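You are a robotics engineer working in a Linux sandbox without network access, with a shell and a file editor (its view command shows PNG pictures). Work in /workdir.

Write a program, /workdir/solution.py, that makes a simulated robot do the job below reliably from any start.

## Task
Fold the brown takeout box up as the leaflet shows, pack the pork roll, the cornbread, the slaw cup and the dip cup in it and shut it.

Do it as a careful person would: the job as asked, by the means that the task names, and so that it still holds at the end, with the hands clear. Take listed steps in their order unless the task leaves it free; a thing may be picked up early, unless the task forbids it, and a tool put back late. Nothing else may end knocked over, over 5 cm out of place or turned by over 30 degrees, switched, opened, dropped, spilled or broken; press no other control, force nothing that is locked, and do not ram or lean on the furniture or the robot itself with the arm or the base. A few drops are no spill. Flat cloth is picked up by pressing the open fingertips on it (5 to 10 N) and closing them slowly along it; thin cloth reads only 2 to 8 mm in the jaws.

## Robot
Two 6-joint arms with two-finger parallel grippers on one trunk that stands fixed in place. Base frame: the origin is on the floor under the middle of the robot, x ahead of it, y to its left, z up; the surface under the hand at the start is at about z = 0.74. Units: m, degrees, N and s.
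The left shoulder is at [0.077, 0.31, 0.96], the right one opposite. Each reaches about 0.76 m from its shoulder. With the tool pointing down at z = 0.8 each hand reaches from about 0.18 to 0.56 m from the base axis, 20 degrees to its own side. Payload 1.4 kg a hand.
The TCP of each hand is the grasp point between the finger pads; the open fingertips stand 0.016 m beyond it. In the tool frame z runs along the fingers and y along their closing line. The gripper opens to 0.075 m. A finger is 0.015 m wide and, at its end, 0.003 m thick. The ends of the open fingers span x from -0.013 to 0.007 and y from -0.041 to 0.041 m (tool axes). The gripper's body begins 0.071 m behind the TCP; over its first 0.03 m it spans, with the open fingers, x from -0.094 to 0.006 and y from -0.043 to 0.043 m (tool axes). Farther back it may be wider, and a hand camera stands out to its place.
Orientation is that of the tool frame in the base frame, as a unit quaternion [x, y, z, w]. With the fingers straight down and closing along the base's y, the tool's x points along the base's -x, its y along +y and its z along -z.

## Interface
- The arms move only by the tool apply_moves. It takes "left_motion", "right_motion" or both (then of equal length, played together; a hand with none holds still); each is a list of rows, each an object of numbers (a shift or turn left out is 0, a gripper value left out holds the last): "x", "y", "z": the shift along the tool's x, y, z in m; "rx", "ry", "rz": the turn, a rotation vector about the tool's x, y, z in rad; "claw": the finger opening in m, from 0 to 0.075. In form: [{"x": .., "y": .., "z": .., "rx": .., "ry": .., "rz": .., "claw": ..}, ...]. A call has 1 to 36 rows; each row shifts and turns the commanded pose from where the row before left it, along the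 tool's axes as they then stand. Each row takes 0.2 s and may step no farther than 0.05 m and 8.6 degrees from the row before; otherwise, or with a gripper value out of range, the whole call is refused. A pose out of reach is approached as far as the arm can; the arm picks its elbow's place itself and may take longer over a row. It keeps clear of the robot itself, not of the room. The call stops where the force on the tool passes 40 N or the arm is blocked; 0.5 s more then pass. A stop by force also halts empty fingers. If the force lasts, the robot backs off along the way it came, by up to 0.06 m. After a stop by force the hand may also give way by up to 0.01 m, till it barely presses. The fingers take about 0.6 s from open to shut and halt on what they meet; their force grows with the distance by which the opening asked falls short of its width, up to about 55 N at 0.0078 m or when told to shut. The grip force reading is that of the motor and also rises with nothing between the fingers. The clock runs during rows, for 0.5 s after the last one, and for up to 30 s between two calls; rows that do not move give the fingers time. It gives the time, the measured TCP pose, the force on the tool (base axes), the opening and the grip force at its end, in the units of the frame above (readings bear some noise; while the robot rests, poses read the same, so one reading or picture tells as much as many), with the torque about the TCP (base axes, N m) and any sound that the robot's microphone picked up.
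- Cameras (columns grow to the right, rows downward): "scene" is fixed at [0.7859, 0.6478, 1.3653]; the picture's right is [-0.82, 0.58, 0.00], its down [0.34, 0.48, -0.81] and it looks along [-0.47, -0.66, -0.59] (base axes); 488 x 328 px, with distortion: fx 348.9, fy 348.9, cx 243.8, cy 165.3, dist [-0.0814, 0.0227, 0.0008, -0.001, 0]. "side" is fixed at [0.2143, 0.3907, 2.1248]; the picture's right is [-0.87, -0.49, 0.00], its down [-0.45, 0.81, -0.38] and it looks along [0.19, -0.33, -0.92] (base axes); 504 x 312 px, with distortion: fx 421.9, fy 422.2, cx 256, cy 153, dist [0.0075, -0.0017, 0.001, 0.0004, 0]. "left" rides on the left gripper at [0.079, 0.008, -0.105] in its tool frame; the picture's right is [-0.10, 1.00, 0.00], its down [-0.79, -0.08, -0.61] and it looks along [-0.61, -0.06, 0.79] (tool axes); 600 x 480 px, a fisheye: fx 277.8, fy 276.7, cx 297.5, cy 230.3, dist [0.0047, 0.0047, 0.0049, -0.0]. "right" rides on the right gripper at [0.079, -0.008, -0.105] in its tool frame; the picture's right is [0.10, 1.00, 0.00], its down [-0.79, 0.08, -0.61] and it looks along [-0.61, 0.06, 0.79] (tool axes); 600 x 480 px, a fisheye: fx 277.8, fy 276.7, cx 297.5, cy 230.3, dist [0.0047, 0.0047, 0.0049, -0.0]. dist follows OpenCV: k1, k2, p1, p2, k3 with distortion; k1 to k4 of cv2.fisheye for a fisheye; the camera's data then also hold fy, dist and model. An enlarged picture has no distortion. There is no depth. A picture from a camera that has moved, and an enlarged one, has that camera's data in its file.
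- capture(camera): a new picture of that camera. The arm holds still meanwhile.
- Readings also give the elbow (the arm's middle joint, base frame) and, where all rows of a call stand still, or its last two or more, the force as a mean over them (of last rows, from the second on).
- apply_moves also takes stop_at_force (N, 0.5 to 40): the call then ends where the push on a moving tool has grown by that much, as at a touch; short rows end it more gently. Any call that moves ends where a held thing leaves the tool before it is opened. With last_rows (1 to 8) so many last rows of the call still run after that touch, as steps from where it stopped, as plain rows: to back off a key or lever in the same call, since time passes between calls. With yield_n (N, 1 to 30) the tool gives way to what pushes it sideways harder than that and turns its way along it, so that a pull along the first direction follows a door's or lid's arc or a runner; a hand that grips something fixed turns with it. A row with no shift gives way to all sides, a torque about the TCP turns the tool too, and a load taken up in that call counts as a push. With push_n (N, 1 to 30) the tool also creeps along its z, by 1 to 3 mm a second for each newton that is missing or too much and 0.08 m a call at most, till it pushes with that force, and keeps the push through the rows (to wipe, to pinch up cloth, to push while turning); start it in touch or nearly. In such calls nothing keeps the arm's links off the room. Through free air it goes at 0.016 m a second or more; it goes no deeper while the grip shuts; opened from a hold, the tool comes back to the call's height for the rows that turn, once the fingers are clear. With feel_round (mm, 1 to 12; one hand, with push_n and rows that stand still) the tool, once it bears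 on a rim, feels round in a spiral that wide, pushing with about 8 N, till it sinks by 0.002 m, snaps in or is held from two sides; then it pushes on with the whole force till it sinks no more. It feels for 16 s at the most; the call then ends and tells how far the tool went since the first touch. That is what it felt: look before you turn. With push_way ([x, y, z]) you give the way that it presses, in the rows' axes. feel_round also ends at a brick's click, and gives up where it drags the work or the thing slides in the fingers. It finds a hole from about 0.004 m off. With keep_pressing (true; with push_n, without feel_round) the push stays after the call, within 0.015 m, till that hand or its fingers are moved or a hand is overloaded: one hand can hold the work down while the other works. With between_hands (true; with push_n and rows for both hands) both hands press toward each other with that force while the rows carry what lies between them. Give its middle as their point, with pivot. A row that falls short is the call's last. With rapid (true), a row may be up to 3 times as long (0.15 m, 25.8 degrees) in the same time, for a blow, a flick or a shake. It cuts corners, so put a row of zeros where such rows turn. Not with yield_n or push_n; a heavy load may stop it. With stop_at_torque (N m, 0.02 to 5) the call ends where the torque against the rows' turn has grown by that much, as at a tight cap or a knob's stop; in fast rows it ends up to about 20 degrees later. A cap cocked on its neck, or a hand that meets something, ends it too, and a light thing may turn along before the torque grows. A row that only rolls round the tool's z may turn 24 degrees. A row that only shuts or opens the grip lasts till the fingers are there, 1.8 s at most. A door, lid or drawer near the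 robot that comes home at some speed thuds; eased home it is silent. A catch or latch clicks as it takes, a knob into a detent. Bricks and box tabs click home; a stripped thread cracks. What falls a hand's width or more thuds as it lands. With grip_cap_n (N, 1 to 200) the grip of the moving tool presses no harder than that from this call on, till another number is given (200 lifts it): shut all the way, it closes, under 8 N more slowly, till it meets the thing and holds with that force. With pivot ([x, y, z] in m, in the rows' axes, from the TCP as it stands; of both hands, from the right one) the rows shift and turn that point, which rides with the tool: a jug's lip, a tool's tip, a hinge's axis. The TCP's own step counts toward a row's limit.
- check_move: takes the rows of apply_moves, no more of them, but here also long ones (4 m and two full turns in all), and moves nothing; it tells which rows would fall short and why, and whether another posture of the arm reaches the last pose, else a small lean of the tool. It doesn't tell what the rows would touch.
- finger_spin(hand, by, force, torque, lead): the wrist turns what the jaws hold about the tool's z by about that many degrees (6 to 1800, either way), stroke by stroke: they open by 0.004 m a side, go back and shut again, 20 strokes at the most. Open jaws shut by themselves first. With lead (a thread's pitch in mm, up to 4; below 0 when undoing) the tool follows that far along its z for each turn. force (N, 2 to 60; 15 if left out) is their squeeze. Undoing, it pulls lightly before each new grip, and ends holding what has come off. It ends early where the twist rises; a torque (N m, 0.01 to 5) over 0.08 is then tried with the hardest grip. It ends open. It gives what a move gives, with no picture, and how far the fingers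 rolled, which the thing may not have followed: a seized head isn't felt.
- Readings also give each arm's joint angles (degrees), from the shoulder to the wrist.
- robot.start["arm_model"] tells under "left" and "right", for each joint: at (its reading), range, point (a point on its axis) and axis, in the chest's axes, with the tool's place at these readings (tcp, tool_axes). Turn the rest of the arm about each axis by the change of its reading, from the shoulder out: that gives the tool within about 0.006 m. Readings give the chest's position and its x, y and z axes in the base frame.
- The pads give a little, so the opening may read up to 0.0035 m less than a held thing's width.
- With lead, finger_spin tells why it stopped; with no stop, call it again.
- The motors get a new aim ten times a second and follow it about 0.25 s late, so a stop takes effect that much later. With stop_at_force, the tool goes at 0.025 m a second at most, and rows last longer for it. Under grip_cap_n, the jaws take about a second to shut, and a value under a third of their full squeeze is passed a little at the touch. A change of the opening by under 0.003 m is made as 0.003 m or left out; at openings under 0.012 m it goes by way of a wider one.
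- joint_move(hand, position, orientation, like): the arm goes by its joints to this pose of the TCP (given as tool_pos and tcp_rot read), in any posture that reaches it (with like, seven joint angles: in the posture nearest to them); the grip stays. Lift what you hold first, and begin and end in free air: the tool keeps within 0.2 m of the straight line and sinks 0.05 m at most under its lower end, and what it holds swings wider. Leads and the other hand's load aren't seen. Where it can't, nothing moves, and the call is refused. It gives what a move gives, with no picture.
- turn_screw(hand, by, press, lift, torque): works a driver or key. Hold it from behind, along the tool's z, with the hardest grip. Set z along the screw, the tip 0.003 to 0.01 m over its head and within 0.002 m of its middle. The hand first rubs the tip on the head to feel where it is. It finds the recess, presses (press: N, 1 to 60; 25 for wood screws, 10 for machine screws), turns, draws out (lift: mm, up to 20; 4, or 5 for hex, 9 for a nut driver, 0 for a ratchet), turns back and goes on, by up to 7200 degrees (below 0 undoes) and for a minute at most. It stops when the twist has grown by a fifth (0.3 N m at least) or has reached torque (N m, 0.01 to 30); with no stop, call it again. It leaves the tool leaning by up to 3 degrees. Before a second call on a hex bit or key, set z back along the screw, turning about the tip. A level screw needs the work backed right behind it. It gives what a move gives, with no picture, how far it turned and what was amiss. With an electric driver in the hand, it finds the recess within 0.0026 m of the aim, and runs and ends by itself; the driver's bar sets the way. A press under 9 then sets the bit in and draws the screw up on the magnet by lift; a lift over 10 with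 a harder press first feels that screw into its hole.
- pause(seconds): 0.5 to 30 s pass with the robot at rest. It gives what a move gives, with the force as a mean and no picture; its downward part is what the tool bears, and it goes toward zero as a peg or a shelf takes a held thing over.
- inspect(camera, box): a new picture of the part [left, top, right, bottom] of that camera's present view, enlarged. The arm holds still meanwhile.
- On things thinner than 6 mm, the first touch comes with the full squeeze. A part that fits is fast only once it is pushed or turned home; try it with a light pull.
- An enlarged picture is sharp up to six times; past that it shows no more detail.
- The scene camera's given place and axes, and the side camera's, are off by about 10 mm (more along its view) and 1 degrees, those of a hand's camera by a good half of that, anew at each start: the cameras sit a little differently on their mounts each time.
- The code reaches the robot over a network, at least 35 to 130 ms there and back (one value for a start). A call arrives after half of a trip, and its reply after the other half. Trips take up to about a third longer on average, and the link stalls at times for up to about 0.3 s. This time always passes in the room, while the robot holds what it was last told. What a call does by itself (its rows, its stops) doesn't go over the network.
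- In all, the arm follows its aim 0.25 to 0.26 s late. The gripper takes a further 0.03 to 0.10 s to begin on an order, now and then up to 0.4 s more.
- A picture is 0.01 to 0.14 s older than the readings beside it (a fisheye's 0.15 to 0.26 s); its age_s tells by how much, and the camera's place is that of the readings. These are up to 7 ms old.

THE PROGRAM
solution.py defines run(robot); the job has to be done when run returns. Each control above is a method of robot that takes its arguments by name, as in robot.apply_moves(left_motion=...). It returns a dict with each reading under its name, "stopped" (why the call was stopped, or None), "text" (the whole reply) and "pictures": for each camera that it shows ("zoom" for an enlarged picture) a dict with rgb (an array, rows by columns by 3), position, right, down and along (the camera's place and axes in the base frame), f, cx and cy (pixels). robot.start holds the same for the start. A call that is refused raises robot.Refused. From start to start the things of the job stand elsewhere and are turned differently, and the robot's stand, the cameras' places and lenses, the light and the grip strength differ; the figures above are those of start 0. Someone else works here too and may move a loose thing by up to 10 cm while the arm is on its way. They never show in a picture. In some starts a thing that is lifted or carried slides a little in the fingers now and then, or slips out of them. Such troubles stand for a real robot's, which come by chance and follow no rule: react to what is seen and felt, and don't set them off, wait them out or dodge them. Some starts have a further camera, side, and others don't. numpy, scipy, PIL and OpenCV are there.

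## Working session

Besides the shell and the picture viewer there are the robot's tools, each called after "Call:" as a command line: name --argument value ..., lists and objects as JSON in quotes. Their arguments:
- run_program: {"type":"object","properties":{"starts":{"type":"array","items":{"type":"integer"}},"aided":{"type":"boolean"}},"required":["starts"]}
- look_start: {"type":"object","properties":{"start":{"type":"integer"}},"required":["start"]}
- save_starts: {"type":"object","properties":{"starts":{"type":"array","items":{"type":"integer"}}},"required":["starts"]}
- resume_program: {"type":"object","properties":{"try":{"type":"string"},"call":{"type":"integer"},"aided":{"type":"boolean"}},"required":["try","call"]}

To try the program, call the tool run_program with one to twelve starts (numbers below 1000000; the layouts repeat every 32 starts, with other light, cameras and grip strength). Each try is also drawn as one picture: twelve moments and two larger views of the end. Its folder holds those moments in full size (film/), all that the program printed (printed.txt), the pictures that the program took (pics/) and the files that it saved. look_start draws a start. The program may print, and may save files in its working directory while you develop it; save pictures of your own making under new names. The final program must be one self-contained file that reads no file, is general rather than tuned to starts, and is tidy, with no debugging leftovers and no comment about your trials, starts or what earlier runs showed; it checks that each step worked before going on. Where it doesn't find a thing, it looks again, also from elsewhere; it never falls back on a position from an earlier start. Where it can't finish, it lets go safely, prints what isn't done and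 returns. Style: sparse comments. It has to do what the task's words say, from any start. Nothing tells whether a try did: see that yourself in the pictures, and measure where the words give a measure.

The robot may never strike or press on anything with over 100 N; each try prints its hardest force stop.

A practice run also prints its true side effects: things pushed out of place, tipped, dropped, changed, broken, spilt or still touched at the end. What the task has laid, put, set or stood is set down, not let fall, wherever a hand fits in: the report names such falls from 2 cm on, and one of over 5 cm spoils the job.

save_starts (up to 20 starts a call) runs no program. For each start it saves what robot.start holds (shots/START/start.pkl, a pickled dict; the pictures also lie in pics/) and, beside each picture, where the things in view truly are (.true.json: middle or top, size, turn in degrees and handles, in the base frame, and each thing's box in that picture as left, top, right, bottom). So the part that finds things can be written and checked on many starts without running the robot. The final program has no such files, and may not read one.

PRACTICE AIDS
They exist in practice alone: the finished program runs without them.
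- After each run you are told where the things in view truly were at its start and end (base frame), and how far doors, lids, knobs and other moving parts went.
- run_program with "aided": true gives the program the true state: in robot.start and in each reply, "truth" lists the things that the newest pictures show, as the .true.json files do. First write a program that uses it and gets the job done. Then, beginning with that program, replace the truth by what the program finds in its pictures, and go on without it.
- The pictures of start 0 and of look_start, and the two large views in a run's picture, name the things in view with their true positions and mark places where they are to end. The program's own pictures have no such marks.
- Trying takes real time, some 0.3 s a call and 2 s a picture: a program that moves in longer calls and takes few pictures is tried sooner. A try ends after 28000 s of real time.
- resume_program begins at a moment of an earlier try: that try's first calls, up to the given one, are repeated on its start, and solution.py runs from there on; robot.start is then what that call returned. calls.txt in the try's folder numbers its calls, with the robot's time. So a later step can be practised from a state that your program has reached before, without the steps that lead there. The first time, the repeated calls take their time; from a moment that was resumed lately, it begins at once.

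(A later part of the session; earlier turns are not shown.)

```bash
cd /workdir && cat src/h_job.py
```

```text
LID_STEPS = TUCKS + ('back',)
STAGES = WALLS + EARS, ('inner',), ('top',), ('pack',), LID_STEPS, ('shut',)
GOOD, TRIES, TROUBLES = 0.55, 6, 16


def alike(a, b):
    return (norm(a[..., :2] - b[:2]) < 0.035) & (np.abs(wrap(a[..., 2] - b[2])) < 10)


class Job(Hands):
    def __init__(self, robot):
        super().__init__(robot)
        self.tries, self.shunned = dict.fromkeys(STEPS, 0), {step: [] for step in STEPS}
        self.peak, self.least = dict.fromkeys(WALLS + EARS, 0), {step: rule.nip for step, rule in STEPS.items()}
        self.stage, self.troubles, self.clicks, self.locked = 0, 0, 0, False

    def done(self, step):
        angles = self.box.angles
        if step == 'pack':
            return not self.foods
        if step == 'shut':
            return angles['back'] > 80 and angles['back'] + angles['lid'] > 172
        if step == 'top':
            return self.locked and (self.clicks >= 2 or self.tries[step] >= 3)
        if step in self.peak:
            self.peak[step] = max(self.peak[step], angles[step]) * (angles[step] > 65)
        return self.peak.get(step, angles[HINGE.get(step, step)]) >= STEPS[step].enough - 1.5 * max(0, self.tries[step] - 1)

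    def flat(self, step, box):
        """Whether the step's panel lies too low for a finger to get under it."""
        return STEPS[step].nip > 0 and slope(box, step) < self.least[step]

    def left(self):
        now = [step for stage in STAGES[self.stage:self.stage + 1] for step in stage if not self.done(step)]
        return now + [step for stage in STAGES[self.stage + 1:] for step in stage]

    def merit(self, step, box, but=()):
        """How well the hands could do the step with the box there."""
        if step == 'pack':
            return 1.5 - site(step, box, box.pose[None], self.leaflet, self.table, [])[0][0]
        if step == 'shut':
            return plan_shut(self.arms, box, self.things(but, box)).merit
        nipping = 1
        if self.flat(step, box):
            nipping, box = plan_bite(self.arms, box, step, self.things(but, box)).merit + 0.15, box.bent({step: self.least[step] + 4})
        return nipping if nipping < 0.3 else min(nipping, max([plan.merit for plan in self.pair_plans(box, step, but)[0]], default=-1))

    def in_the_way(self, slabs, room=ROOMY):
        return [name for name, food in self.foods.items() if slab_gap(*food.balls(), slabs) < room]

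    def sweeps_over(self, step, box, goal):
        return claim(step, goal) + [slab for share in (0.2, 0.4, 0.6, 0.8) for slab in between(box, goal, share).shape() if norm(goal.c - box.c) > 0.01]

    def suits(self, step, least):
        """Whether the step can be done with the box where it is."""
        gap = site(step, self.box, self.box.pose[None], self.leaflet, self.table, [])[1][0]
        shunned = any(alike(self.box.pose, pose) for pose in self.shunned[step])
        return gap > 0 and not shunned and not self.in_the_way(claim(step, self.box), 0.012) and self.merit(step, self.box) > least

    def choose(self, steps):
        """Where the box should stand for the first step, and all the room that it will need till it is packed."""
        step, best = steps[0], (-np.inf, 0)
        poses, boxes, costs = itinerary(steps, self.box, self.leaflet, self.table, list(self.foods.values()))
        cost = costs[0] + 3 * np.any([alike(poses, pose) for pose in self.shunned[step]], 0)
        for _ in range(8):
            k = np.argmin(cost)
            goal = self.box.moved(poses[k])
            best = max(best, (self.merit(step, goal, self.in_the_way(self.sweeps_over(step, self.box, goal))), k))
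            log('  try', step, poses[k] * [1000, 1000, 1], 'cost %.2f merit %.2f' % (cost[k], best[0]))  #D
            if best[0] > GOOD + 0.05:
                break
            cost[alike(poses, poses[k])] += 2
        if best[0] < 0.25:
            raise Failed(f'there is no place for the step "{step}"')
        k, last, claimed = best[1], self.box, []
        for step, box, cost in list(zip(steps, boxes, costs))[:steps.index('pack') + 1 if 'pack' in steps else 0]:
            k = np.argmin(cost) if claimed and cost[k] > cost.min() + MOVE else k
            claimed.append(self.sweeps_over(step, box.moved(last.pose), box.moved(poses[k])))
            last = box.moved(poses[k])
        return self.box.moved(poses[best[1]]), claimed

    def shelve(self, name, claimed):
        """Moves a food to a free place within easy reach: if possible, one that the box won't need later either."""
        for count in range(len(claimed), 0, -1):
            goals = shelves(self.foods[name], self.box.shape() + sum(claimed[:count], []), self.things([name]), self.table)
            if goals and plan_carry(self.arms, self.foods[name], goals, self.box, self.things([name])).arm:
                self.carry(name, goals)
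                return
        raise Failed(f'there is no room for the {name}')

    def move_box(self, goal):
        """Takes the box to the goal, or as far toward it as one hand can."""
        things = self.things(self.packed)
        for least, share in ((0.45, 1), (0.45, 0.6), (0.3, 1), (0.3, 0.6), (0.2, 0.35)):
            stop = between(self.box, goal, share)
            merit, arm, how = plan_haul(self.arms, [between(self.box, stop, k / 4) for k in range(5)], handles(self.box), things)
            log(' haul %.2f' % merit, arm and arm.name, share, self.box.pose * [1000, 1000, 1], goal.pose * [1000, 1000, 1])  #D
            if merit > least:
                self.haul(how)
                return self.look(spread=0.03)
            if not self.locked and norm(stop.c - self.box.c) > 0.01:
                stop.set(*(stop.c + capped((stop.c - self.box.c) * 0.35, 0.045))[:2], self.box.yaw)
                merit, arm, how = plan_drag(self.arms, self.box, stop, self.table, things)
                log(' drag %.2f' % merit, arm and arm.name)  #D
                if merit > least:
                    self.drag(arm, *how, stop)
                    return self.look(spread=0.04)
        raise Failed('the hands can\'t move the box')

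    def arrange(self, step):
        """Clears foods away and moves the box till the step can be done."""
        for least in (GOOD, GOOD, 0.45, 0.45, 0.35, 0.3, 0.25):
            if self.suits(step, least):
                return
            goal, claimed = self.choose(self.left())
            self.shunned[step].append(goal.pose)
            for name in self.in_the_way(claimed[0]) if claimed else ():
                self.shelve(name, claimed)
            self.shunned[step].pop()
            if norm(goal.c - self.box.c) < 0.012 and abs(wrap(goal.yaw - self.box.yaw)) < 3:
                return
            self.move_box(goal)

    def places(self, name):
        """Where the food goes in the box: the pork roll along the back, the rest in a row before it."""
        taken = {other: x for other, (x, *_) in self.packed.items()}
        if name == 'pork roll':
            spots = [(0, 0.053)]
        elif name == 'dip cup':
            spots = [((taken['cornbread'] + taken['slaw cup']) / 2, -0.034)]
        else:
            spots = [(x, -0.034) for x in (-0.057, 0.057) if x * taken.get('cornbread', 0) <= 0]
        return [Food(name, *self.box.w(x, y, 0)[:2], self.box.yaw, TABLE + CARD) for x, y in spots]

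    def pack(self):
        for name in [name for name in Food.KINDS if name in self.foods]:
            if plan_carry(self.arms, self.foods[name], self.places(name), self.box, self.things([name])).merit < 0.3:
                self.shelve(name, [[]])
            arm = self.carry(name, self.places(name))
            self.find_packed(name, [arm])

    def find_packed(self, name, hands=None):
        """Looks for the food in the box; tells whether it is there."""
        found = self.spot(name, self.shots(self.box.w(PANELS['base'][3]), hands), self.box.c, 0.1, TABLE + CARD)
        if found and (np.abs(self.box.b(found.c)[:2]) < 0.075).all():
            self.packed[name] = *self.box.b(found.c)[:2], found.yaw - self.box.yaw
            del self.foods[name]
            log('   packed', name, vec(*self.packed[name]) * [1000, 1000, 1])  #D
        elif hands:
            raise Failed(f'the {name} is not to be seen in the box')
        return name in self.packed

    def do(self, step):
        if self.flat(step, self.box):
            self.lift(step, self.least[step])
        self.least[step] = min(14, self.least[step] + 5)
        if step == 'top':
            self.clicks += self.lock_front()
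            self.locked = self.box.angles['top'] == LOCKED['top']
        else:
            {'pack': self.pack, 'back': self.lift_lid, 'shut': self.shut}.get(step, lambda: self.fold(step))()

    def free_hands(self):
        """Takes the load off both hands and draws them back from whatever they touch."""
        for arm in self.arms:
            arm.bias, arm.burden = np.zeros(6), ZERO
            arm.take_stock()
        for arm in sorted(self.arms, key=lambda a: -a.pos[2]):
            if arm.pos[2] < TABLE + 0.06 or room(arm, arm.q, self.box, self.things(), (), arm.width) < 0.025:
                try:
                    withdraw(arm, min(WIDE, arm.width + 0.02) if arm.width > 0.0015 else None, 4)
                except Failed:
                    continue

    def recover(self, step):
        """Finds out how the box and the foods stand after some trouble."""
        self.free_hands()
        if step in CHAIN:
            self.see_front(0.04)
        else:
            self.look(lineage(step)[::-1] if step in EARS else {'shut': ['back', 'lid'], 'pack': []}.get(step, [step]), 0.04)
        shots = self.foods and self.shots(np.concatenate([food.c + hor(vec(0, 90, 180, 270)) * 0.1 for food in self.foods.values()]))
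        for name, food in list(self.foods.items()):
            found = self.spot(name, shots, food.c, 0.015)
            if found:
                self.foods[name] = found
            elif not (self.locked and self.find_packed(name)):
                self.find_foods([name], food.c, 0.16)

    def attempt(self, step):
        self.focus = vec(0, 0.2 if step in LID_STEPS else 0, 0.02)
        if self.tries[step] >= TRIES or self.troubles >= TROUBLES:
            raise Failed(f'the step "{step}" does not succeed')
        if self.tries[step] >= 2:
            self.shunned[step].append(self.box.pose)
        try:
            self.arrange(step)
            self.tries[step] += 1
            self.do(step)
        except Failed as reason:
            print(f'Trouble at the step "{step}": {reason}')
            self.troubles += 1
            self.recover(step)

    def work(self):
        while self.stage < len(STAGES):
            step = next((step for step in STAGES[self.stage] if not self.done(step)), None)
            if step:
                checkpoint(self, step)  #D
                self.attempt(step)
            else:
                self.stage += 1


def run(robot):
    job = Job(robot)
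    try:
        job.survey()
        job.work()
    except (Failed, robot.Refused) as reason:
        print(f'Stopped: {reason}. Not done: {", ".join(job.left())}.')
        job.free_hands()
```

```bash
cd /workdir && sed -n 1,380p src/e_plan.py
```

```text
Option = namedtuple('Option', 'merit arm sweep R entry balls')
Pair = namedtuple('Pair', 'merit option spot grip')
Plan = namedtuple('Plan', 'merit arm how')
NO_PLAN = Plan(-np.inf, None, None)


def postures(name, tip, tilts=(0, 10, 20, 30, 40, 50), step=20):
    """Tool axes all round, as seen from the shoulder."""
    az = azimuth(tip - shoulder(name))
    grid = np.array([(a, t, r) for t in tilts for a in np.arange(-180, 180, 360 / max(1, round(t * 0.6))) for r in range(-180, 180, step)], float)
    return rz(az + grid[:, 0]) @ ry(-grid[:, 1]) @ rz(grid[:, 2] - grid[:, 0]) @ np.diag([-1.0, 1, -1])


def room(arm, q, box, things, touched=(), width=0.0):
    """Least distance from the arm to the table, the trunk, the things and the card that it isn't to touch."""
    C, r = arm.body(q, width)
    fingers, rest = (C[..., :FINGERS, :], r[:FINGERS]), (C[..., FINGERS:, :], r[FINGERS:])
    return np.min([slab_gap(*fingers, box.slabs(touched) + things), slab_gap(*rest, box.slabs() + things + TRUNK),
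                   (C[..., 32:, 2] - r[32:]).min(-1) - TABLE - CARD], 0)


def guarded(arm, q, width=0.0):
    """Room to the trunk as the robot's own guard reckons it from the asked angles."""
    return slab_gap(*coarse(*body(arm.name, q, width)), TRUNK) - 0.006


def cloud(arm, q, asked, width=0.0):
    """All the room that the arm takes at these joint angles, as one set of balls."""
    parts = [coarse(*arm.body(np.reshape(q, (-1, 6)), width)), coarse(*body(arm.name, np.reshape(asked, (-1, 6)), width))]
    centres = np.concatenate([part[0] for part in parts])
    return centres.reshape(-1, 3), np.tile(parts[0][1], len(centres))


def merit(lee, gap):
    return np.minimum(np.minimum(lee / 14, gap / 0.012), 1)


def rate(arm, moments, things, stress=1.0):
    """Merit of each posture along moments of (tips, axes, force, box, panels that may be touched, opening); stress weighs a lack of force."""
    lee, share, angles = 99, 1, []
    for tips, Rs, force, *_ in moments:
        q, left = arm.solve(tips, Rs)
        asked = loaded(arm.name, q, force)
        if norm(force) > 8:
            borne = LAG / np.maximum(LAG, norm(fk(arm.name, asked)[0] - fk(arm.name, q)[0]))
            asked, share = q + (asked - q) * borne[:, None], np.minimum(share, borne)
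        angles.append((q, asked))
        lee = np.minimum(lee, np.minimum(left, slack(asked) + 3))
    gap = np.where(lee > 5, 1.0, -1.0)
    for (q, asked), (*_, box, touched, width) in zip(angles, moments):
        ok = gap > 0.002
        if ok.any():
            gap[ok] = np.min([gap[ok], room(arm, q[ok], box, things, touched, width), guarded(arm, asked[ok], width)], 0)
    return merit(lee, gap) + stress * (share - 1)


def route(arm, q0, q1, box, things, other, width):
    """Joint angles along a free way from q0 to q1."""
    def margin(q):
        return np.min([room(arm, q, box, things, (), width) / 0.025, guarded(arm, q, width) / 0.015, slack(q) / 5,
                       ball_gap(*coarse(*body(arm.name, q, width)), *other) / 0.04, (arm.pose(q)[0][..., 2] - TABLE) / 0.03], 0)

    def along(corners, n):
        f = (np.arange(1, n + 1) / n)[:, None]
        legs = corners[..., :-1, None, :] * (1 - f) + corners[..., 1:, None, :] * f
        return legs.reshape(*corners.shape[:-2], -1, 6)

    def cost(corners):
        return np.abs(np.diff(corners, axis=-2) * [1.6, 1.6, 1.2, 1, 1, 1]).max(-1).sum(-1)

    need = min(1.0, 0.85 * margin(np.array([q0, q1])).min())
    best = -np.inf, None
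    for spread in (0, 8, 16, 30):
        n = 120 if spread else 1
        shift = RANDOM.normal(size=(n, 1, 6)) * [0.7, 0.7, 0.7, 1.5, 1.5, 2] + [0, -0.8, 0, 0.8, 0, 0]
        vias = q0 + (q1 - q0) * np.sort(RANDOM.uniform(size=(n, 2, 1)), 1) + spread * (shift + 0.4 * RANDOM.normal(size=(n, 2, 6)))
        ways = np.concatenate([np.tile(q0, (n, 1, 1)), vias, np.tile(q1, (n, 1, 1))], 1)
        ways = ways[np.argsort(cost(ways))]
        rough = margin(along(ways, 3)).min(-1)
        for i in np.argsort(-np.minimum(rough, need), kind='stable')[:8]:
            m = margin(along(ways[i], 14)).min()
            if m > best[0]:
                best = m, ways[i]
            if m >= need:
                return along(ways[i], 14)
    if best[0] < min(0.4, need - 0.2):
        raise Failed(f'no free way for the {arm.name} arm')
    return along(best[1], 14)


def thin(arm, way):
    """Poses along the way, one row apart."""
    tips, Rs = fk(arm.name, way)
    turn = np.degrees(np.arccos(np.clip((np.einsum('nij,nij->n', Rs[1:], Rs[:-1]) - 1) / 2, -1, 1)))
    done = np.r_[0, np.cumsum(np.maximum(norm(np.diff(tips, axis=0)) / 0.04, turn / 7.5) + 1e-9)]
    marks = np.linspace(0, done[-1], int(done[-1]) + 2)[1:]
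    return list(zip(*arm.pose(np.stack([np.interp(marks, done, j) for j in way.T], 1))))


def finger_edges():
    depth = np.arange(0, 60, 2.0)
    half = np.interp(depth, (0, 28, 68), (2, 6.5, 23.5))
    return np.array([(x, s * h, -d) for d, h in zip(depth, half) for x in (6, -7 - 0.93 * d) for s in (1, -1)]) / 1000


EDGES = finger_edges()


def standoff(slab, P, away, Rs, edges=EDGES):
    """How far from P the shut fingers must stand to just touch the slab."""
    middle, R, half = slab
    Q = np.moveaxis((P[..., None, :] - middle + edges @ np.swapaxes(Rs, -1, -2)) @ R, -1, 0)
    v = away @ R + 1e-9
    ends = [(-q / k - abs(h / k), -q / k + abs(h / k)) for q, k, h in zip(Q, v, half)]
    enter, leave = np.max([e[0] for e in ends], 0), np.min([e[1] for e in ends], 0)
    return np.where(leave > enter, leave, -0.03).max(-1)


class Touch:
    """One moment of a push on a panel's outer face, with a thrust toward its hinge."""

    def __init__(self, box, name, radius, along, force, thrust=0.0, width=0.0, lead=0.0):
        self.box, self.name, self.radius, self.along, self.width, self.thrust, self.lead = box, name, radius, along, width, thrust, lead
        self.rounds = 4 if thrust > 1 or name in TUCKS else 1
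        O, M = box.hinge(name)
        self.P = O + M @ vec(radius, along, 0)
        self.away = unit(vec(*-M[:2, 2], max(-M[2, 2], 0)))
        self.force = M @ vec(-thrust, 0, force)
        self.turn = expm(unit(np.cross(UP, self.away)) * np.radians(lead))

    def trim(self, drift):
        return drift

    def level(self, Rs):
        return self.P + UP * np.maximum(0, TABLE + 0.0015 + lowest(Rs) - self.P[2])[..., None]

    def tips(self, Rs):
        P = self.level(Rs)
        return P + self.away * standoff(self.box.slab(self.name), P, self.away, Rs)[..., None]

    def flaw(self, Rs, tips):
        """Loss of merit where the fingers bear too near the hinge or far above their tips, or hang over an edge that they are to lift."""
        angle, slab, P = self.box.angles[self.name], self.box.slab(self.name), self.level(Rs)
        d = (tips - P) @ self.away
        if self.lead:
            high = d - standoff(slab, P, self.away, Rs, EDGES[:20])
            return 15 * high + 6 * np.abs(d) + 0.3 * ramp(high, 0, 0.002) * (self.name in EARS and angle < 55)
        if self.thrust:
            overhang = (standoff(slab, P - UP * 0.008, self.away, Rs) - d) / 0.008
            return 6 * np.abs(d) + np.maximum(0, overhang - 0.15 - angle / 100)
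        lever = (d - standoff(self.box.bent({self.name: angle + 12}).slab(self.name), P, self.away, Rs)) / np.radians(12)
        return 6 * np.abs(d) + np.maximum(0, 1 - lever / self.radius / 0.7)


class Sweep:
    """Shut fingers carry a panel through its touches."""

    def __init__(self, touches, touched=()):
        self.touches, self.touched = touches, touched or (touches[0].name,)

    def postures(self, hand, middle):
        return postures(hand, middle, (0, 10, 20, 30, 40))

    def options(self, arm, things, count):
        """The best unlike postures, each with the place to come from and the balls that the arm sweeps."""
        first, middle = self.touches[0], self.touches[len(self.touches) // 2].P
        Rs = self.postures(arm.name, middle)
        Rs = Rs[arm.solve(middle, self.touches[len(self.touches) // 2].turn @ Rs)[1] > 3]
        if not len(Rs):
            return []
        axes = [t.turn @ Rs for t in self.touches]
        tips = [t.tips(R) for t, R in zip(self.touches, axes)]
        entry = tips[0] + first.away * 0.012 - axes[0][..., 2] * 0.045
        moments = [(entry, axes[0], ZERO, first.box, (), first.width), (tips[0] + first.away * 0.012, axes[0], ZERO, first.box, self.touched, first.width)]
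        moments += [(tip, R, t.force, t.box, self.touched, t.width) for tip, R, t in zip(tips, axes, self.touches)]
        flaws = [t.flaw(R, tip) for tip, R, t in zip(tips, axes, self.touches)]
        score = rate(arm, moments, things) - np.max(flaws[1:], 0) - 0.1 * (1 + axes[0][:, 2, 2])
        out = []
        for i in np.argsort(-score):
            if score[i] < 0.2 or len(out) == count:
                break
            if all(np.trace(Rs[i].T @ o.R) < 2.8 for o in out):
                picks = [moments[k] for k in (0, 2, len(moments) // 2, -3, -1)]
                qs = [arm.joints(m[0][i], m[1][i]) for m in picks]
                out.append(Option(score[i], arm, self, Rs[i], entry[i], cloud(arm, qs[1::2], [loaded(arm.name, q, m[2]) for q, m in zip(qs, picks)])))
        return out


def choices(arm, sweeps, things, count):
    return sorted((option for sweep in sweeps for option in sweep.options(arm, things, count)), key=lambda o: -o.merit)


class Straddle(Touch):
    """A touch by the inner one of the open fingers, with the other outside the front wall."""

    def outward(self, Rs):
        return Rs[..., 1] * np.sign(Rs[..., 1] @ -self.box.R[:, 1])[..., None] * self.width / 2

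    def tips(self, Rs):
        return super().tips(Rs) + self.outward(Rs)

    def flaw(self, Rs, tips):
        return 0 * tips[:, 0]


class Saddle(Straddle):
    """The fingers astride the upright front wall, the inner tip that far inside it and below its top.
    It presses steeply, since a front wall that is pushed inward swings the ears into the inner wall's way."""

    def __init__(self, box, along, inside, below, width, load):
        angle = np.degrees(np.arctan2(inside, -below))
        super().__init__(box.bent({'front': 90, 'top': min(angle, 90), 'inner': max(angle - 90, 0)}), 'inner', 0.03, along, 0, 0, width)
        O, M = self.box.hinge('front')
        self.P, self.rounds = O + M @ vec(span('front') - below, along, inside), 4
        self.away = M @ vec(sind(min(angle + 25, 88)), 0, -cosd(min(angle + 25, 88)))
        self.force = -self.away * load

    def trim(self, drift):
        return drift - self.box.R[:, 1] * max(0, drift @ self.box.R[:, 1] - 0.005)

    def tips(self, Rs):
        return self.P + UP * lowest(Rs)[..., None] + self.outward(Rs)


class FrontSweep(Sweep):
    """Takes the inner wall through stages of (the three creases' angles, the touched panel, radius, force, thrust, opening, lead)."""

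    def __init__(self, box, along, stages, saddles=()):
        touches = [Straddle(box.bent(dict(zip(CHAIN, state))), name, radius, along, *rest) for state, name, radius, *rest in stages]
        super().__init__(touches + list(saddles), CHAIN + FRONT_EARS)
        self.skews = (0,) if saddles else (-8, 0, 8)

    def postures(self, hand, middle):
        yaw, flip, roll, pitch = combos(self.skews, (0, 180), self.skews, np.arange(-40, 41, 8.0))
        return self.touches[0].box.R @ rx(roll) @ ry(pitch) @ rz(yaw + flip) @ frame(-UP, vec(1, 0, 0))


def front_sweep(box, along):
    """Carries the front wall up by the inner wall's edge."""
    now = vec(*(box.angles[name] for name in CHAIN))
    states = [now] + [(front, top, now[2] + more) for front, top, more in ((6, 8, 6), (16, 15, 14), (32, 16, 16), (50, 15, 14), (70, 14, 12), (88, 13, 10)) if front > now[0] + 4]
    under = span('inner') * sind(np.clip(sum(now), 5, 25)) + 0.001
    radii = [span('inner') - np.interp(sum(state), (60, 110), (under, max(under, 0.015))) / sind(np.clip(sum(state), 5, 55)) for state in states]
    return FrontSweep(box, along, [(state, 'inner', radius, 1.2 * (k > 0), np.interp(sum(state), (30, 90), (2.5, 0.5)), 0, 35) for k, (state, radius) in enumerate(zip(states, radii))])


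def rollover(box, along):
    """One finger stands the front wall up and carries the inner wall over it, while the other comes down outside."""
    front, top, inner = (box.angles[name] for name in CHAIN)
    hooked = bool(top + inner > 60)
    stages = [((front + (90 - front) * share, top + 2 * k, inner + k), *(('front', 0.046) if hooked else ('inner', 0.015)), k, 0, width, lead)
              for k, (share, width, lead) in enumerate(((0, 0, 30), (0.3, 0, 25), (0.65, 0.03, 15), (1, 0.05, 5)))]
    stops = (17, -13, 45, 9), (20, -7, 42, 10), (23, 0, 38, 11), (27, 8, 38, 10), (30, 21, 37, 8)
    stops = [(-1, -6, 50, 3), (8, -8, 48, 5)] * hooked + [stop for stop in stops if np.degrees(np.arctan2(stop[0], -stop[1])) > top + inner + 8]
    stops += [(31, 33, 37, 5), (31, 43, 37, 3)]
    return FrontSweep(box, along, stages, [Saddle(box, along, inside / 1000, below / 1000, width / 1000, load) for inside, below, width, load in stops])


class Grip:
    """One moment at which the fingers hold a panel by its faces and turn with it."""

    def __init__(self, box, name, spot, start, swivel):
        O, M = box.hinge(name)
        turn = M @ start.hinge(name)[1].T
        self.box, self.name, self.force, self.width = box, name, ZERO, 0.03 if box is start else 0.012
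        self.P, self.away, self.turn = O + M @ spot, M @ hor(azimuth(UP @ M)), expm(-swivel * (logm(turn) @ M[:, 2]) * M[:, 2]) @ turn

    def tips(self, Rs):
        return self.P + 0 * Rs[..., 0]

    def flaw(self, Rs, tips):
        return 0 * tips[:, 0]


class Haul(Sweep):
    def __init__(self, boxes, name, spot, touched, swivel):
        super().__init__([Grip(box, name, spot, boxes[0], swivel) for box in boxes], touched)
        self.spot = spot

    def postures(self, hand, middle):
        pitch, flip = combos(np.arange(-63, 64, 7.0), (1, -1))
        M = self.touches[0].box.hinge(self.touches[0].name)[1]
        return M @ rz(azimuth(UP @ M) + pitch) @ frame(vec(-1, 0, 0), np.multiply.outer(flip, vec(0, 1, 0)))


def pin_options(arm, spots, boxes, things, load, pull):
    """Poses in which shut fingers can hold the card down: merit, tips, axes and balls."""
    Rs = [postures(arm.name, spot, step=30) for spot in spots]
    tips = np.concatenate([spot + UP * lowest(R)[:, None] for spot, R in zip(spots, Rs)])
    Rs = np.concatenate(Rs)
    force = pull - UP * load
    score = rate(arm, [(tips - Rs[..., 2] * 0.04, Rs, ZERO, boxes[0], (), 0)] + [(tips, Rs, force, b, (), 0) for b in boxes], things)
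    tips, Rs, score = tips[score > 0.3], Rs[score > 0.3], score[score > 0.3]
    q = arm.joints(tips, Rs)
    asked = loaded(arm.name, q, force)
    lag = norm(fk(arm.name, asked)[0] - fk(arm.name, q)[0])
    score = score - 2 * lag - 20 * np.maximum(0, lag - 0.08)
    keep = np.argsort(-score)[:900]
    centres, radii = coarse(*body(arm.name, np.stack([q, asked], 1)[keep]))
    return score[keep], tips[keep], Rs[keep], centres, radii


def crowding(gap):
    return np.minimum(0, gap / 0.045 - 1) * 1.2


def plan_pair(arms, sweeps, spots, load, things):
    """Plans, the best first, for one hand to sweep while the other holds the card down."""
    plans, best = [], -1
    touches = sweeps[0].touches
    boxes = [touches[k].box for k in (0, len(touches) // 2, -1)]
    pull = capped(-max((t.force * [1, 1, 0] for t in touches), key=norm), 0.45 * load)
    for arm in arms:
        options = [o for o in choices(arm, sweeps, things, 12)[:16] if o.merit > best] if best < 0.7 and spots else []
        if not options:
            continue
        held, tips, Rs, centres, radii = pin_options(arm.other, spots, boxes, things, load, pull)
        for option in options if len(held) else []:
            twist = np.max([np.abs(np.cross(t.P - tips, t.force)[:, 2]) for t in option.sweep.touches], 0)
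            total = np.minimum(held, option.merit) + 0.2 * (held + option.merit - 2) - 0.6 * twist
            if total.max() < best - 0.1:
                continue
            bound = total + crowding(ball_gap(*bulk(centres[:, 1], radii), *bulk(*option.balls)))
            order, top = np.argsort(-bound), None
            for part in np.split(order[:240], range(20, min(240, len(order)), 20)):
                if top and bound[part[0]] < max(top.merit + 0.02, best - 0.1):
                    break
                both = total[part] + crowding(ball_gap(centres[part], radii, *option.balls).min(-1))
                k = np.argmax(both)
                if not top or both[k] > top.merit:
                    top = Pair(both[k], option, tips[part[k]], Rs[part[k]])
            plans.append(top)
            best = max(best, top.merit)
    return sorted(plans, key=lambda p: -p.merit)


NIP = 22


class Bite:
    """One finger stands inside the crease while the other takes the panel from outside and rolls it up about the first."""

    def __init__(self, box, name, along, pitch, flip, top):
        O, self.M = box.bent({name: 0}).hinge(name)
        self.box, self.name, self.top, self.length = box, name, top, span(name)
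        self.behind = min(0.018, WIDE - 0.008 - self.length)
        self.foot = O + self.M @ vec(-self.behind, 0, CARD / 2) + np.multiply.outer(along, self.M[:, 1])
        self.stance = rx(pitch) @ frame(-UP, np.multiply.outer(flip, vec(0, 1, 0)))
        self.corner = np.where(pitch * flip < 0, 0.005, -0.006) * np.minimum(1, np.abs(pitch) / 5)

    def point(self, roll, width, lift=0.0, down=0.0, inward=0.0, share=0.0, twist=0.0, **more):
        R = self.M @ ry(-roll) @ self.stance
        across = self.M @ ry(-roll) @ vec(width / 2 + 0.001, 0, 0)
        corner = R[..., 0] * self.corner[..., None]
        force = self.M @ vec(-inward, 0, -down)
        torque = np.cross(corner + across * (2 * share - 1), force) - self.M[:, 1] * twist
        return Point(self.foot + UP * lift + across - corner, R, force, torque, **more)

    def slip(self, arm, roll):
        """How far the inner finger stands from its place."""
        return (arm.pos - self.point(roll, arm.width).tip) * [1, 1, 0]

    def moments(self):
        box, name, angle = self.box, self.name, self.box.angles[self.name]
        poses = [(-2, WIDE, 0.02 + self.length * sind(angle), 0), (-2, WIDE, 0, 12), (0, 0.055, 0, 12),
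                 (self.top / 3, 0.065, 0, NIP, NIP * 0.3), (self.top, WIDE, 0, 8), (self.top, 0.055, 0, NIP * 0.8, NIP * 0.2)]
        return [(*self.point(*pose)[:3], box, [name] + [n for n in PANELS if PANELS[n][0] == name], pose[1]) for pose in poses]


def plan_bite(arms, box, name, things):
    along, pitch, flip = combos(vec(-1, 0, 1) * (0.04 if name in WALLS else 0.02), np.arange(-40, 41, 8.0), (1, -1))
    best = NO_PLAN
    for arm in arms:
        for top in (40, 34, 28):
            score = rate(arm, Bite(box, name, along, pitch, flip, top).moments(), things, 1.7 if name == 'inner' else 1)
            score = score - np.abs(pitch) / 200 - np.abs(along) + top / 100 - 0.4
            i = np.argmax(score)
            if score[i] > best.merit:
```

```bash
cd /workdir && sed -n 380,748p src/e_plan.py
```

```text
            if score[i] > best.merit:
                best = Plan(score[i], arm, Bite(box, name, along[i], pitch[i], flip[i], top))
    return best


def between(box, goal, share):
    return Box(*(box.c + (goal.c - box.c) * share)[:2], box.yaw + wrap(goal.yaw - box.yaw) * share, box.angles)


DRAG = 7


def plan_drag(arms, box, goal, table, things):
    """The hand, and the spot and axes in the box's frame, with which the open fingers can drag the card to the goal."""
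    yaw, pitch = combos(np.arange(0, 360, 15.0), np.arange(-40, 41, 10.0))
    stances = rz(yaw) @ ry(pitch) @ frame(-UP, vec(1, 0, 0))
    spots = [vec(0, y, CARD) for y in (0, 0.05, 0.12, 0.2) if min(table.inside(b.w(0, y, 0)) for b in (box, goal)) > 0.05]
    best = NO_PLAN
    for arm in arms:
        for spot in spots:
            force = (unit(goal.c - box.c) * 0.55 - UP) * DRAG
            moments = []
            for share, lift, f in ((0, 0.05, ZERO), (0, 0, force), (0.5, 0, force), (1, 0, force), (1, 0.05, ZERO)):
                b = between(box, goal, share)
                moments.append((b.w(spot) + UP * (lift + lowest(b.R @ stances))[:, None], b.R @ stances, f, b, (), WIDE))
            score = rate(arm, moments, things) - np.abs(pitch) / 200 - norm(spot[:2] - vec(0, 0.05))
            i = np.argmax(score)
            if score[i] > best.merit:
                best = Plan(score[i], arm, (spot, stances[i]))
    return best


def handles(box):
    """The walls by which the box can be held."""
    return ['front'] if box.angles['front'] > 80 else [wall for wall in WALLS if box.angles[wall] > 65]


def plan_haul(arms, boxes, panels, things):
    """How a hand can take the box through these states by one of the upright panels."""
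    hauls = [Haul(boxes, name, vec(0.028, along, CARD * (name == 'front')), CHAIN + FRONT_EARS if name == 'front' else (name,), 0)
             for name in panels for along in ((0.004 * np.sign(boxes[0].hinge(name)[1][2, 1]),) if name in EARS else (0, 0.025, -0.025))]
    plans = [Plan(o.merit - abs(o.sweep.spot[1]) * 6, arm, o) for arm in arms for o in choices(arm, hauls, things, 1)]
    return max(plans, key=lambda p: p.merit, default=NO_PLAN)


def lifting(box, name, along, top, force):
    """Touches that raise a panel by its edge, with the fingertip as far under it as it could get at first, and then turn it over."""
    start, length = box.angles[name], span(name)
    under = min(0.012, length * sind(start) + 0.0005)
    angles = np.r_[np.arange(start, 56, 13), np.linspace(max(67, start), top, int((top - 40) / 17))]
    return [Touch(box.bent({name: a}), name, length - np.interp(a, (55, 90, 125), (under, 0.015, 0.011)) / sind(np.clip(a, 1, 90)), along,
                  np.interp(a - start, (0, 15, 100), (0.5, 1.2, force)), np.interp(a, (28, 62), (4.5, 0))) for a in angles]


def wall_sweep(box, name, along):
    return Sweep(lifting(box, name, along, 136, 2.5) + [Touch(box.bent({name: 146}), name, span(name) - 0.01, along, 16)])


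def lid_touch(box, back, lid, along):
    total = back + lid
    radius = span('lid') - 0.025 / sind(np.clip(total, 20, 65)) - np.interp(lid, (20, 66), (0, 0.035))
    return Touch(box.bent({'back': back, 'lid': lid}), 'lid', radius, along, 1, np.interp(total, (100, 130), (0, -0.5)), lead=np.interp(total, (60, 110), (25, 0.1)))


def lid_sweep(box, along):
    now = box.angles['back'], box.angles['lid']
    states = [now] + [(a, max(now[1], a / 10)) for a in [*np.arange(now[0] + 12, 84, 13), 89]] + [(90, a) for a in (25, 40, 55) if a > now[1] + 4] + [(90, 67)]
    return Sweep([lid_touch(box, *state, along) for state in states], ('lid', 'flap'))


class Cage:
    """One of the open fingers on the lid, that far behind its front edge, and the other before the flap."""

    def __init__(self, box, along, behind, slant, width, push=0.0, press=0.0):
        O, M = box.bent({'flap': 0}).hinge('flap')
        self.box, self.name, self.width, self.thrust = box, 'flap', width, 0
        self.P = O + M @ vec(sind(slant) * width / 2 - behind, along, cosd(slant) * width / 2 - CARD / 2)
        self.away, self.force, self.inward = -M[:, 2], M @ vec(-push, 0, press), -M[:, 0]
        self.turn = M @ ry(slant - 90)

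    def tips(self, Rs):
        return self.P - self.turn[:, 2] * jut(Rs, self.turn[:, 2])[..., None]

    def flaw(self, Rs, tips):
        return 0 * tips[:, 0]


class Tuck(Sweep):
    def __init__(self, box, along):
        rest, width = box.angles['flap'], 0.054

        def cage(back, lid, flap, spare, push, press=0.0):
            slant = np.degrees(np.arccos((0.029 * sind(flap) + CARD / 2) / width))
            behind = width * sind(slant) - 0.029 * cosd(flap) - CARD / 2 - spare
            return Cage(box.bent({'back': back, 'lid': lid + 90 - back, 'flap': flap}), along, behind, slant, width, push, press)

        touches = [cage(90, 67, rest, 0.005, 0), cage(86, 67, rest, 0.001, 0, 0.3)]
        touches += [cage(86, 67, rest + (108 - rest) * f, 0, 4 * f) for f in (0.35, 0.7, 1)] + [cage(86, lid, 108, 0, 4, 0.5) for lid in (72, 78)]
        touches += [Cage(box.bent({'back': 88, 'lid': lid + 2, 'flap': 93}), along, 0.045, lid + 5, WIDE, 0, press) for lid, press in ((79, 1), (84, 3), (91, 7))]
        super().__init__(touches, ('flap', 'lid') + CHAIN)

    def postures(self, hand, middle):
        pitch, flip = combos(np.arange(-40, 41, 8.0), (1, -1))
        return rx(pitch) @ frame(UP, np.multiply.outer(flip, vec(0, 1, 0)))


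class Stop(Touch):
    """Shut fingers pressed on the table against the foot of the back wall."""

    def __init__(self, box, along, force):
        super().__init__(box.bent({'back': 86, 'lid': 71}), 'back', 0.003, along, 0)
        self.force = force

    def flaw(self, Rs, tips):
        return 6 * np.abs((tips - self.P) @ self.away)


def plan_shut(arms, box, things):
    """One hand carries the lid over and then stands behind the box while the other tucks the flap in."""
    def clearest(options, clouds, tuck):
        scores = [option.merit + crowding(ball_gap(*balls, *tuck.balls)) for option, balls in zip(options, clouds)]
        return max(scores), options[np.argmax(scores)]

    best, forces = NO_PLAN, (ZERO, -UP * 8, -UP * 8 - box.R[:, 1] * 3)
    backing = [Sweep([Stop(box, along, force) for force in forces], ('back',) + BACK_EARS) for along in (-0.03, 0, 0.03)]
    for arm in arms:
        presses = choices(arm, [lid_sweep(box, along) for along in (-0.05, 0, 0.05)], things, 8) if best.merit < 0.7 else []
        tucks = choices(arm.other, [Tuck(box, along) for along in (-0.04, 0, 0.04)], things, 6) if presses else []
        stops = choices(arm, backing, things, 6) if tucks else []
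        ends = [arm.joints(o.sweep.touches[-1].tips(o.R), o.R) for o in presses]
        ends = [cloud(arm, q, q) for q in ends]
        for tuck in tucks if stops else []:
            (pressing, press), (stopping, stop) = clearest(presses, ends, tuck), clearest(stops, [o.balls for o in stops], tuck)
            total = min(tuck.merit, pressing, stopping) + 0.1 * (tuck.merit + pressing + stopping - 3)
            if total > best.merit:
                best = Plan(total, arm, (press, tuck, stop))
    return best


def ear_sweep(box, name, lead, swivel):
    """The push is low on the ear and slides upward, so that it doesn't tip the wall in and jam the ear on the floor."""
    side, wall = np.sign(box.hinge(name)[1][2, 1]), PANELS[name][0]
    angles = np.linspace(box.angles[name] - 6, 161, 10)
    touches = [Touch(box.bent({name: a, wall: max(box.angles[wall], 89 * (k > 1))}), name, 0.046, side * np.interp(a, (10, 70), (-0.017, -0.009)),
                     np.interp(k, (0, 2, 9), (0, 0.5, 0.9)), lead=lead) for k, a in enumerate(angles)]
    for touch in touches:
        touch.turn = touch.turn @ rz(swivel * wrap(azimuth(touch.away) - azimuth(touches[5].away)))
    return Sweep(touches)


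def pair_job(box, name):
    """The sweeps that would fold this panel, the spots at which the card can be held down meanwhile, and the force for that."""
    def spots(xs, ys):
        return list(box.w(np.c_[(*combos(xs, ys, CARD),)]))

    if name in WALLS:
        return [wall_sweep(box, name, a) for a in (-0.03, 0, 0.03)], spots((-0.04, 0.04), (-0.17, -0.13, -0.06, 0, 0.13, 0.2)), 11
    if name in EARS:
        return [ear_sweep(box, name, lead, swivel) for lead, swivel in ((18, 0.3), (12, 0))], spots((-0.05, 0.05), (-0.18, -0.12, -0.05, 0.05, 0.12, 0.2)), 8
    if name in CHAIN:
        return [(rollover if name == 'top' else front_sweep)(box, a) for a in (-0.02, 0, 0.02)], spots((-0.05, 0, 0.05), (0, 0.03, 0.06)), 10
    if name == 'back':
        boxes = [box] + [box.bent({'back': a, 'lid': a / 10}) for a in (10, 20, 32, 45, 58) if a > box.angles['back'] + 3]
        hauls = [Haul(boxes, wing, vec(0.028, side * a, 0), (wing,), 0.8) for wing, side in (('near wing', 1), ('far wing', -1)) for a in (-0.03, -0.01)]
        return hauls, spots((-0.05, -0.025, 0.025, 0.05), (0.01,)) + spots((-0.078, 0.078), (0.025,)), 10
    top, ys = (116, (0.17, 0.2, 0.23)) if name == 'flap' else (165, (0.17, 0.2, 0.23, 0.27))
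    return [Sweep(lifting(box, name, a, top, 3.5)) for a in (-0.02, 0, 0.02)], spots((-0.04, 0, 0.04), ys), 12


LOW, HIGH = 0.02, 0.075


def stations(food, goal, turn):
    """The food at short steps along its way."""
    shares = np.linspace(0, 1, 3 + int(norm(goal.c - food.c) / 0.025))
    return [Food(food.name, *(food.c + (goal.c - food.c) * share)[:2], food.yaw + turn * share) for share in shares]


def heights(arm, stops, tip, R, box, things):
    """How high the food is carried at each stop: low wherever that is free."""
    q = arm.joints(np.array([at.w(tip) for at in stops]) + UP * LOW, np.array([at.R for at in stops]) @ R)
    free = slab_gap(np.array([at.balls()[0] for at in stops]) + UP * LOW, stops[0].balls()[1], box.slabs() + things) > 0.012
    free = np.r_[True, free & (room(arm, q, box, things, (), stops[0].loose) > 0.008), True]
    return np.where(free[:-2] & free[1:-1] & free[2:], LOW, HIGH)


def plan_carry(arms, food, goals, box, things):
    """The hand that best takes the food to one of the goals, with its grip in the food's frame, that goal and the turn on the way."""
    tips, Rs, flaws = food.grips()

    def merits(arm, at, kinds, width):
        P, Q = at.w(tips[:, kinds]).reshape(-1, 3), (at.R @ Rs[:, kinds]).reshape(-1, 3, 3)
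        score = rate(arm, [(P + UP * z, Q, ZERO, box, (), width) for z in (0, 0.025, 0.05)], things).reshape(len(tips), -1)
        return np.where(score > 0.3, score, -np.inf)

    best = NO_PLAN
    for arm in arms:
        take = merits(arm, food, slice(None), food.wide)
        kinds = [k for k in np.argsort(flaws - take.max(0))[:30] if take[:, k].max() - flaws[k] > best.merit]
        for rank, goal in enumerate(goals if kinds else []):
            turns = goal.yaw - food.yaw + food.turns() - food.turns()[:, None]
            swing = azimuth(goal.c - shoulder(arm.name)) - azimuth(food.c - shoulder(arm.name))
            both = np.minimum(take[:, None, kinds], merits(arm, goal, kinds, food.loose)) - flaws[kinds] - np.abs(wrap(turns - swing))[..., None] / 900 - rank / 40
            for i, j, k in zip(*np.unravel_index(np.argsort(-both, None)[:12], both.shape)):
                if both[i, j, k] <= best.merit:
                    break
                tip, R, turn = tips[i, kinds[k]], Rs[i, kinds[k]], swing + wrap(turns[i, j] - swing)
                stops = stations(food, goal, turn)
                P = np.array([at.w(tip) for at in stops]) + np.outer(heights(arm, stops, tip, R, box, things), UP)
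                if rate(arm, [(P, np.array([at.R for at in stops]) @ R, ZERO, box, (), food.loose)], things).min() > 0.3:
                    best = Plan(both[i, j, k], arm, (tip, R, goal, turn))
    return best


def in_view(arm, q, lens, P):
    """Which of the points the hand's camera sees past the hand."""
    eye, axes = arm.camera(q)
    uv = project(lens, (P - eye[:, None]) @ axes) - [lens['cx'], lens['cy']]
    return (norm(uv) < lens['f']) & (uv[..., 1] > 15 - lens['cy']) & (uv[..., 1] < np.maximum(10, np.abs(uv[..., 0]) - 110))


def plan_rest(arm, lens, target, box, things, eyes, other):
    """Where the arm can wait with its camera on the target, out of the fixed cameras' views and of the other arm's way."""
    x, y, z, roll = combos(np.arange(0.2, 0.56, 0.07), np.arange(-0.04, 0.6, 0.07) * SIDE[arm.name], (0.89, 0.95, 1.01, 1.07), np.arange(0, 360, 30))
    tips = np.c_[x, y, z]
    q, lee = arm.solve(tips, frame(target - tips, vec(1, 0.01, 0)) @ rz(roll) @ ry(8))
    q, tips, lee = q[lee > 6], tips[lee > 6], lee[lee > 6]
    P = np.r_[box.rim()[::12], target + hor(np.arange(0, 360, 30)) * 0.1]
    P = P[norm(P - target) < 0.2]
    centres, radii = bulk(*arm.body(q, WIDE, screen))
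    gap = np.minimum(ball_gap(centres, radii, *other), ball_gap(np.float32(tips + unit(tips - target) * 0.03)[:, None], np.float32([0.04]), *other))
    score = merit(lee, np.minimum(room(arm, q, box, things, (), WIDE), guarded(arm, q, WIDE)) / 4) * 2 + 2 * crowding(gap / 2.2)
    for eye in eyes:
        offsets = centres - np.float32(eye)
        score -= 1.5 * (offsets @ np.float32(unit(P - eye).T) > np.sqrt(norm(offsets) ** 2 - radii ** 2)[..., None]).any(1).mean(1)
    score += in_view(arm, q, lens, P).mean(1) - 1.5 * np.abs(norm(tips - target) - 0.25) - np.abs(q - arm.q).max(1) / 400
    return q[np.argmax(score - 4 * np.maximum(0, 0.16 - SIDE[arm.name] * (tips - target)[:, 1]))]


def plan_views(arm, lens, box, things, count):
    """Unlike postures from which the hand's camera sees much of the blank's outline; from the first ones, card lies behind the fingertips."""
    qs = []
    for spot in box.w([(0, y, 0) for y in (-0.12, -0.04, 0.04, 0.12, 0.2)]):
        Rs = postures(arm.name, spot, (0, 15, 30, 45))
        for back in (0.13, 0.18, 0.24):
            q, lee = arm.solve(spot - Rs @ vec(RANDOM.uniform(-0.6, 0), 0, 1) * back, Rs)
            qs.append(q[lee > 10])
    q = np.concatenate(qs)
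    q = q[in_view(arm, q, lens, box.contour(box.c + 100 * UP)[0][::4]).mean(1) > 0.45]
    q = q[(room(arm, q, box, things, (), WIDE) > 0.03) & (guarded(arm, q, WIDE) > 0.03)]
    if len(q) < count:
        raise Failed(f'the {arm.name} hand can\'t look at the blank')
    (tip, R), eye = arm.pose(q), arm.camera(q)[0]
    rays = tip - eye + R[..., 1] * vec(-0.06, 0.06)[:, None, None]
    hits = np.abs(box.b(eye + rays * ((TABLE - eye[:, 2]) / rays[..., 2])[..., None]) - [0, 0.08, 0])
    backed = ((hits[..., 0] < np.where(hits[..., 1] < 0.2, 0.13, 0.08)) & (hits[..., 1] < 0.24)).sum(0)
    scaled, picks = q / [20, 20, 30, 40, 35, 60], []
    unlike = norm(scaled - scaled.mean(0))
    for k in range(count):
        picks.append(np.argmax(unlike + 10 * backed * (k < 3)))
        unlike = np.min([norm(scaled - scaled[i]) for i in picks], 0)
    tour = [arm.q]
    while picks:
        tour.append(q[picks.pop(np.argmin(np.abs(q[picks] - tour[-1]).max(1)))])
    return tour[1:]


# For each step: the oval of places that suit its hinge and how far these may lie from a shoulder, the angle that a nip must give first,
# the angle that is enough, and where it comes to rest.
Step = namedtuple('Step', 'middle radii reach nip enough rest')
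STEPS = {
    'near': Step((0.34, -0.05), (0.1, 0.22), 0.44, 5, 84, 87),
    'far': Step((0.45, -0.08), (0.15, 0.22), 0.44, 5, 84, 87),
    'far front ear': Step((0.42, -0.05), (0.085, 0.36), 0.425, 0, 78, 88),
    'near front ear': Step((0.36, 0.02), (0.14, 0.26), 1, 0, 78, 88),
    'far back ear': Step((0.42, -0.1), (0.12, 0.24), 1, 0, 78, 88),
    'near back ear': Step((0.36, -0.1), (0.085, 0.27), 1, 0, 78, 88),
    'inner': Step((0.42, 0.07), (0.11, 0.22), 0.42, 6, 40, 53),
    'top': Step((0.42, 0.05), (0.11, 0.22), 1, 0, 0, 81),
    'pack': Step((0.4, 0.02), (0.1, 0.15), 1, 0, 0, 0),
    'far wing': Step((0.4, -0.14), (0.13, 0.17), 0.44, 6, 90, 95),
    'near wing': Step((0.32, -0.08), (0.08, 0.17), 0.44, 6, 90, 95),
    'flap': Step((0.36, -0.18), (0.11, 0.19), 0.44, 6, 55, 64),
    'back': Step((0.35, -0.1), (0.11, 0.22), 1, 0, 14, 18),
    'shut': Step((0.41, 0.07), (0.1, 0.17), 1, 0, 0, 0),
}
HINGE = {'inner': 'front', 'top': 'front', 'pack': 'front', 'shut': 'back'}
LOCKED = {'front': 90, 'top': 81, 'inner': 98} | dict.fromkeys(FRONT_EARS, 90)


def outcome(step, box):
    """The angles that the step should leave; a wall's ears are bent back a little as it is creased."""
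    if step in WALLS:
        return {step: STEPS[step].rest} | {ear: -25 for ear in EARS if step in lineage(ear)}
    if step in CHAIN:
        return LOCKED if step == 'top' else {'front': STEPS[step].rest, 'inner': 20}
    return {step: STEPS[step].rest} if step in PANELS else {}


def slope(box, name):
    return sum(box.angles[hinge] for hinge in (CHAIN if name == 'inner' else [name]))


def claim(step, box):
    """The slabs that the box, and the fingers that work on it, take up on the table."""
    if step not in PANELS or not STEPS[step].nip:
        return box.shape()
    O, M = box.bent({step: 0}).hinge(step)
    return box.shape() + [(O + M[:, 0] * span(step), M, vec(0.035, 0.04, 0.02))]


def site(step, box, poses, leaflet, table, foods):
    """For each pose of the box: how far it is from suiting the step, the room left to what can't be moved, and the room to each food."""
    origin, turns, places = box.moved((0, 0, 0)), np.float32(rz(-poses[:, 2])), np.float32(poses * [1, 1, 0])[:, None]
    rule, fixed = STEPS[step], leaflet.slabs()

    def placed(P):
        return np.float32(np.reshape(P, (-1, 3))) @ turns + places

    O, M = origin.bent({step: 0}).hinge(step) if step in PANELS else (origin.c, None)
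    rim = origin.rim()[::4]
    moving = CARRIES[OWNER[::4], NAMES.index(HINGE.get(step, step))]
    raised = np.r_[rim[moving], rim[rim[:, 2] > TABLE + 0.04]] * [1, 1, 0] + UP * 0.82
    gaps = [slab_gap(placed(rim), 0.015, fixed), slab_gap(placed(O), 0.11 if rule.nip else 0.06, fixed), slab_gap(placed(raised), 0.01, TRUNK[:1]),
            table.inside(placed(origin.w(PANELS['base'][3]))).min(-1) + (0.02 if step == 'shut' else -0.005)]
    gaps.append(norm(placed(rim)[..., :2]).min(-1) - 0.09)
    if rule.nip:
        gaps.append(table.inside(placed(O + M[:, 0] * 0.071))[:, 0])
    rooms = [slab_gap((np.float32(food.balls()[0]) - places) @ turns.transpose(0, 2, 1), food.balls()[1], claim(step, origin)) for food in foods]
    far = np.hypot(norm((placed(O)[:, 0, :2] - rule.middle) / rule.radii), (step == 'shut') * wrap(poses[:, 2] - 175) / 40)
    far = np.maximum(far, 0.9 + 4 * (np.min([norm((placed(O)[:, 0] - shoulder(name))[:, :2]) for name in SIDE], 0) - rule.reach))
    return far, np.min(gaps, 0), np.reshape(rooms, (-1, len(poses)))


MOVE, ROOMY = 0.6, 0.022


def itinerary(steps, box, leaflet, table, foods):
    """Poses for the box, and for each step the box as it then stands and the cost of doing that step and the later ones from each pose."""
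    yaws = np.r_[box.yaw, table.yaw + np.arange(-24, max(25, wrap(181 - table.yaw)), 8)]
    poses = np.r_[[box.pose], np.c_[(*combos(np.arange(0.25, 0.58, 0.02), np.arange(-0.33, 0.26, 0.02), yaws),)]]
    poses = poses[np.r_[True, site('pack', box, poses[1:], leaflet, table, [])[1] > -0.12]]
    boxes = [box]
    for step in steps[:-1]:
        boxes.append(boxes[-1].bent(outcome(step, boxes[-1])))
    costs, later = [], 0
    for k in reversed(range(len(steps))):
        far, gap, rooms = site(steps[k], boxes[k], poses, leaflet, table, foods if 'pack' in steps[k:] else [])
        cost = later + far ** 2 * 0.5 + 10 * np.maximum(0, far - 0.9) + 200 * np.maximum(0, 0.008 - gap) + 0.5 * ramp(-rooms, -0.035, -ROOMY).sum(0)
        costs.insert(0, cost + np.abs(wrap(poses[:, 2] - table.yaw)) / 300 + 50 * (poses[:, 2] != box.yaw) * (not handles(boxes[k])))
        later = np.minimum(costs[0], costs[0].min() + MOVE)
    return poses, boxes, costs


def shelves(food, claimed, things, table):
    """Free places for the food within easy reach, the nearest first."""
    x, y, yaw = combos(np.arange(0.2, 0.72, 0.015), np.arange(-0.45, 0.6, 0.015), food.yaw + vec(0, 45, 90, 135) if food.long else food.yaw)
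    places = np.c_[x, y, TABLE + 0 * x]
    centres, radii = food.balls()
    centres = np.float32(food.b(centres) @ rz(-yaw) + places[:, None])
    gap = np.min([table.inside(centres).min(-1) - 0.035, slab_gap(centres, radii, claimed) - ROOMY - 0.005, slab_gap(centres, radii, things) - 0.025,
                  slab_gap(centres, radii, TRUNK) - 0.06], 0)
    reach = np.min([norm((places - shoulder(name))[:, :2]) for name in SIDE], 0)
    cost = norm(places - food.c) + 3 * np.maximum(0, reach - 0.52) + 8 * np.maximum(0, 0.02 - gap) + np.abs(yaw - food.yaw) / 3000
    found = []
    for i in np.argsort(cost):
        if gap[i] > 0 and len(found) < 6 and all(norm(places[i] - other.c) > 0.05 for other in found):
            found.append(Food(food.name, x[i], y[i], yaw[i]))
    return found
```

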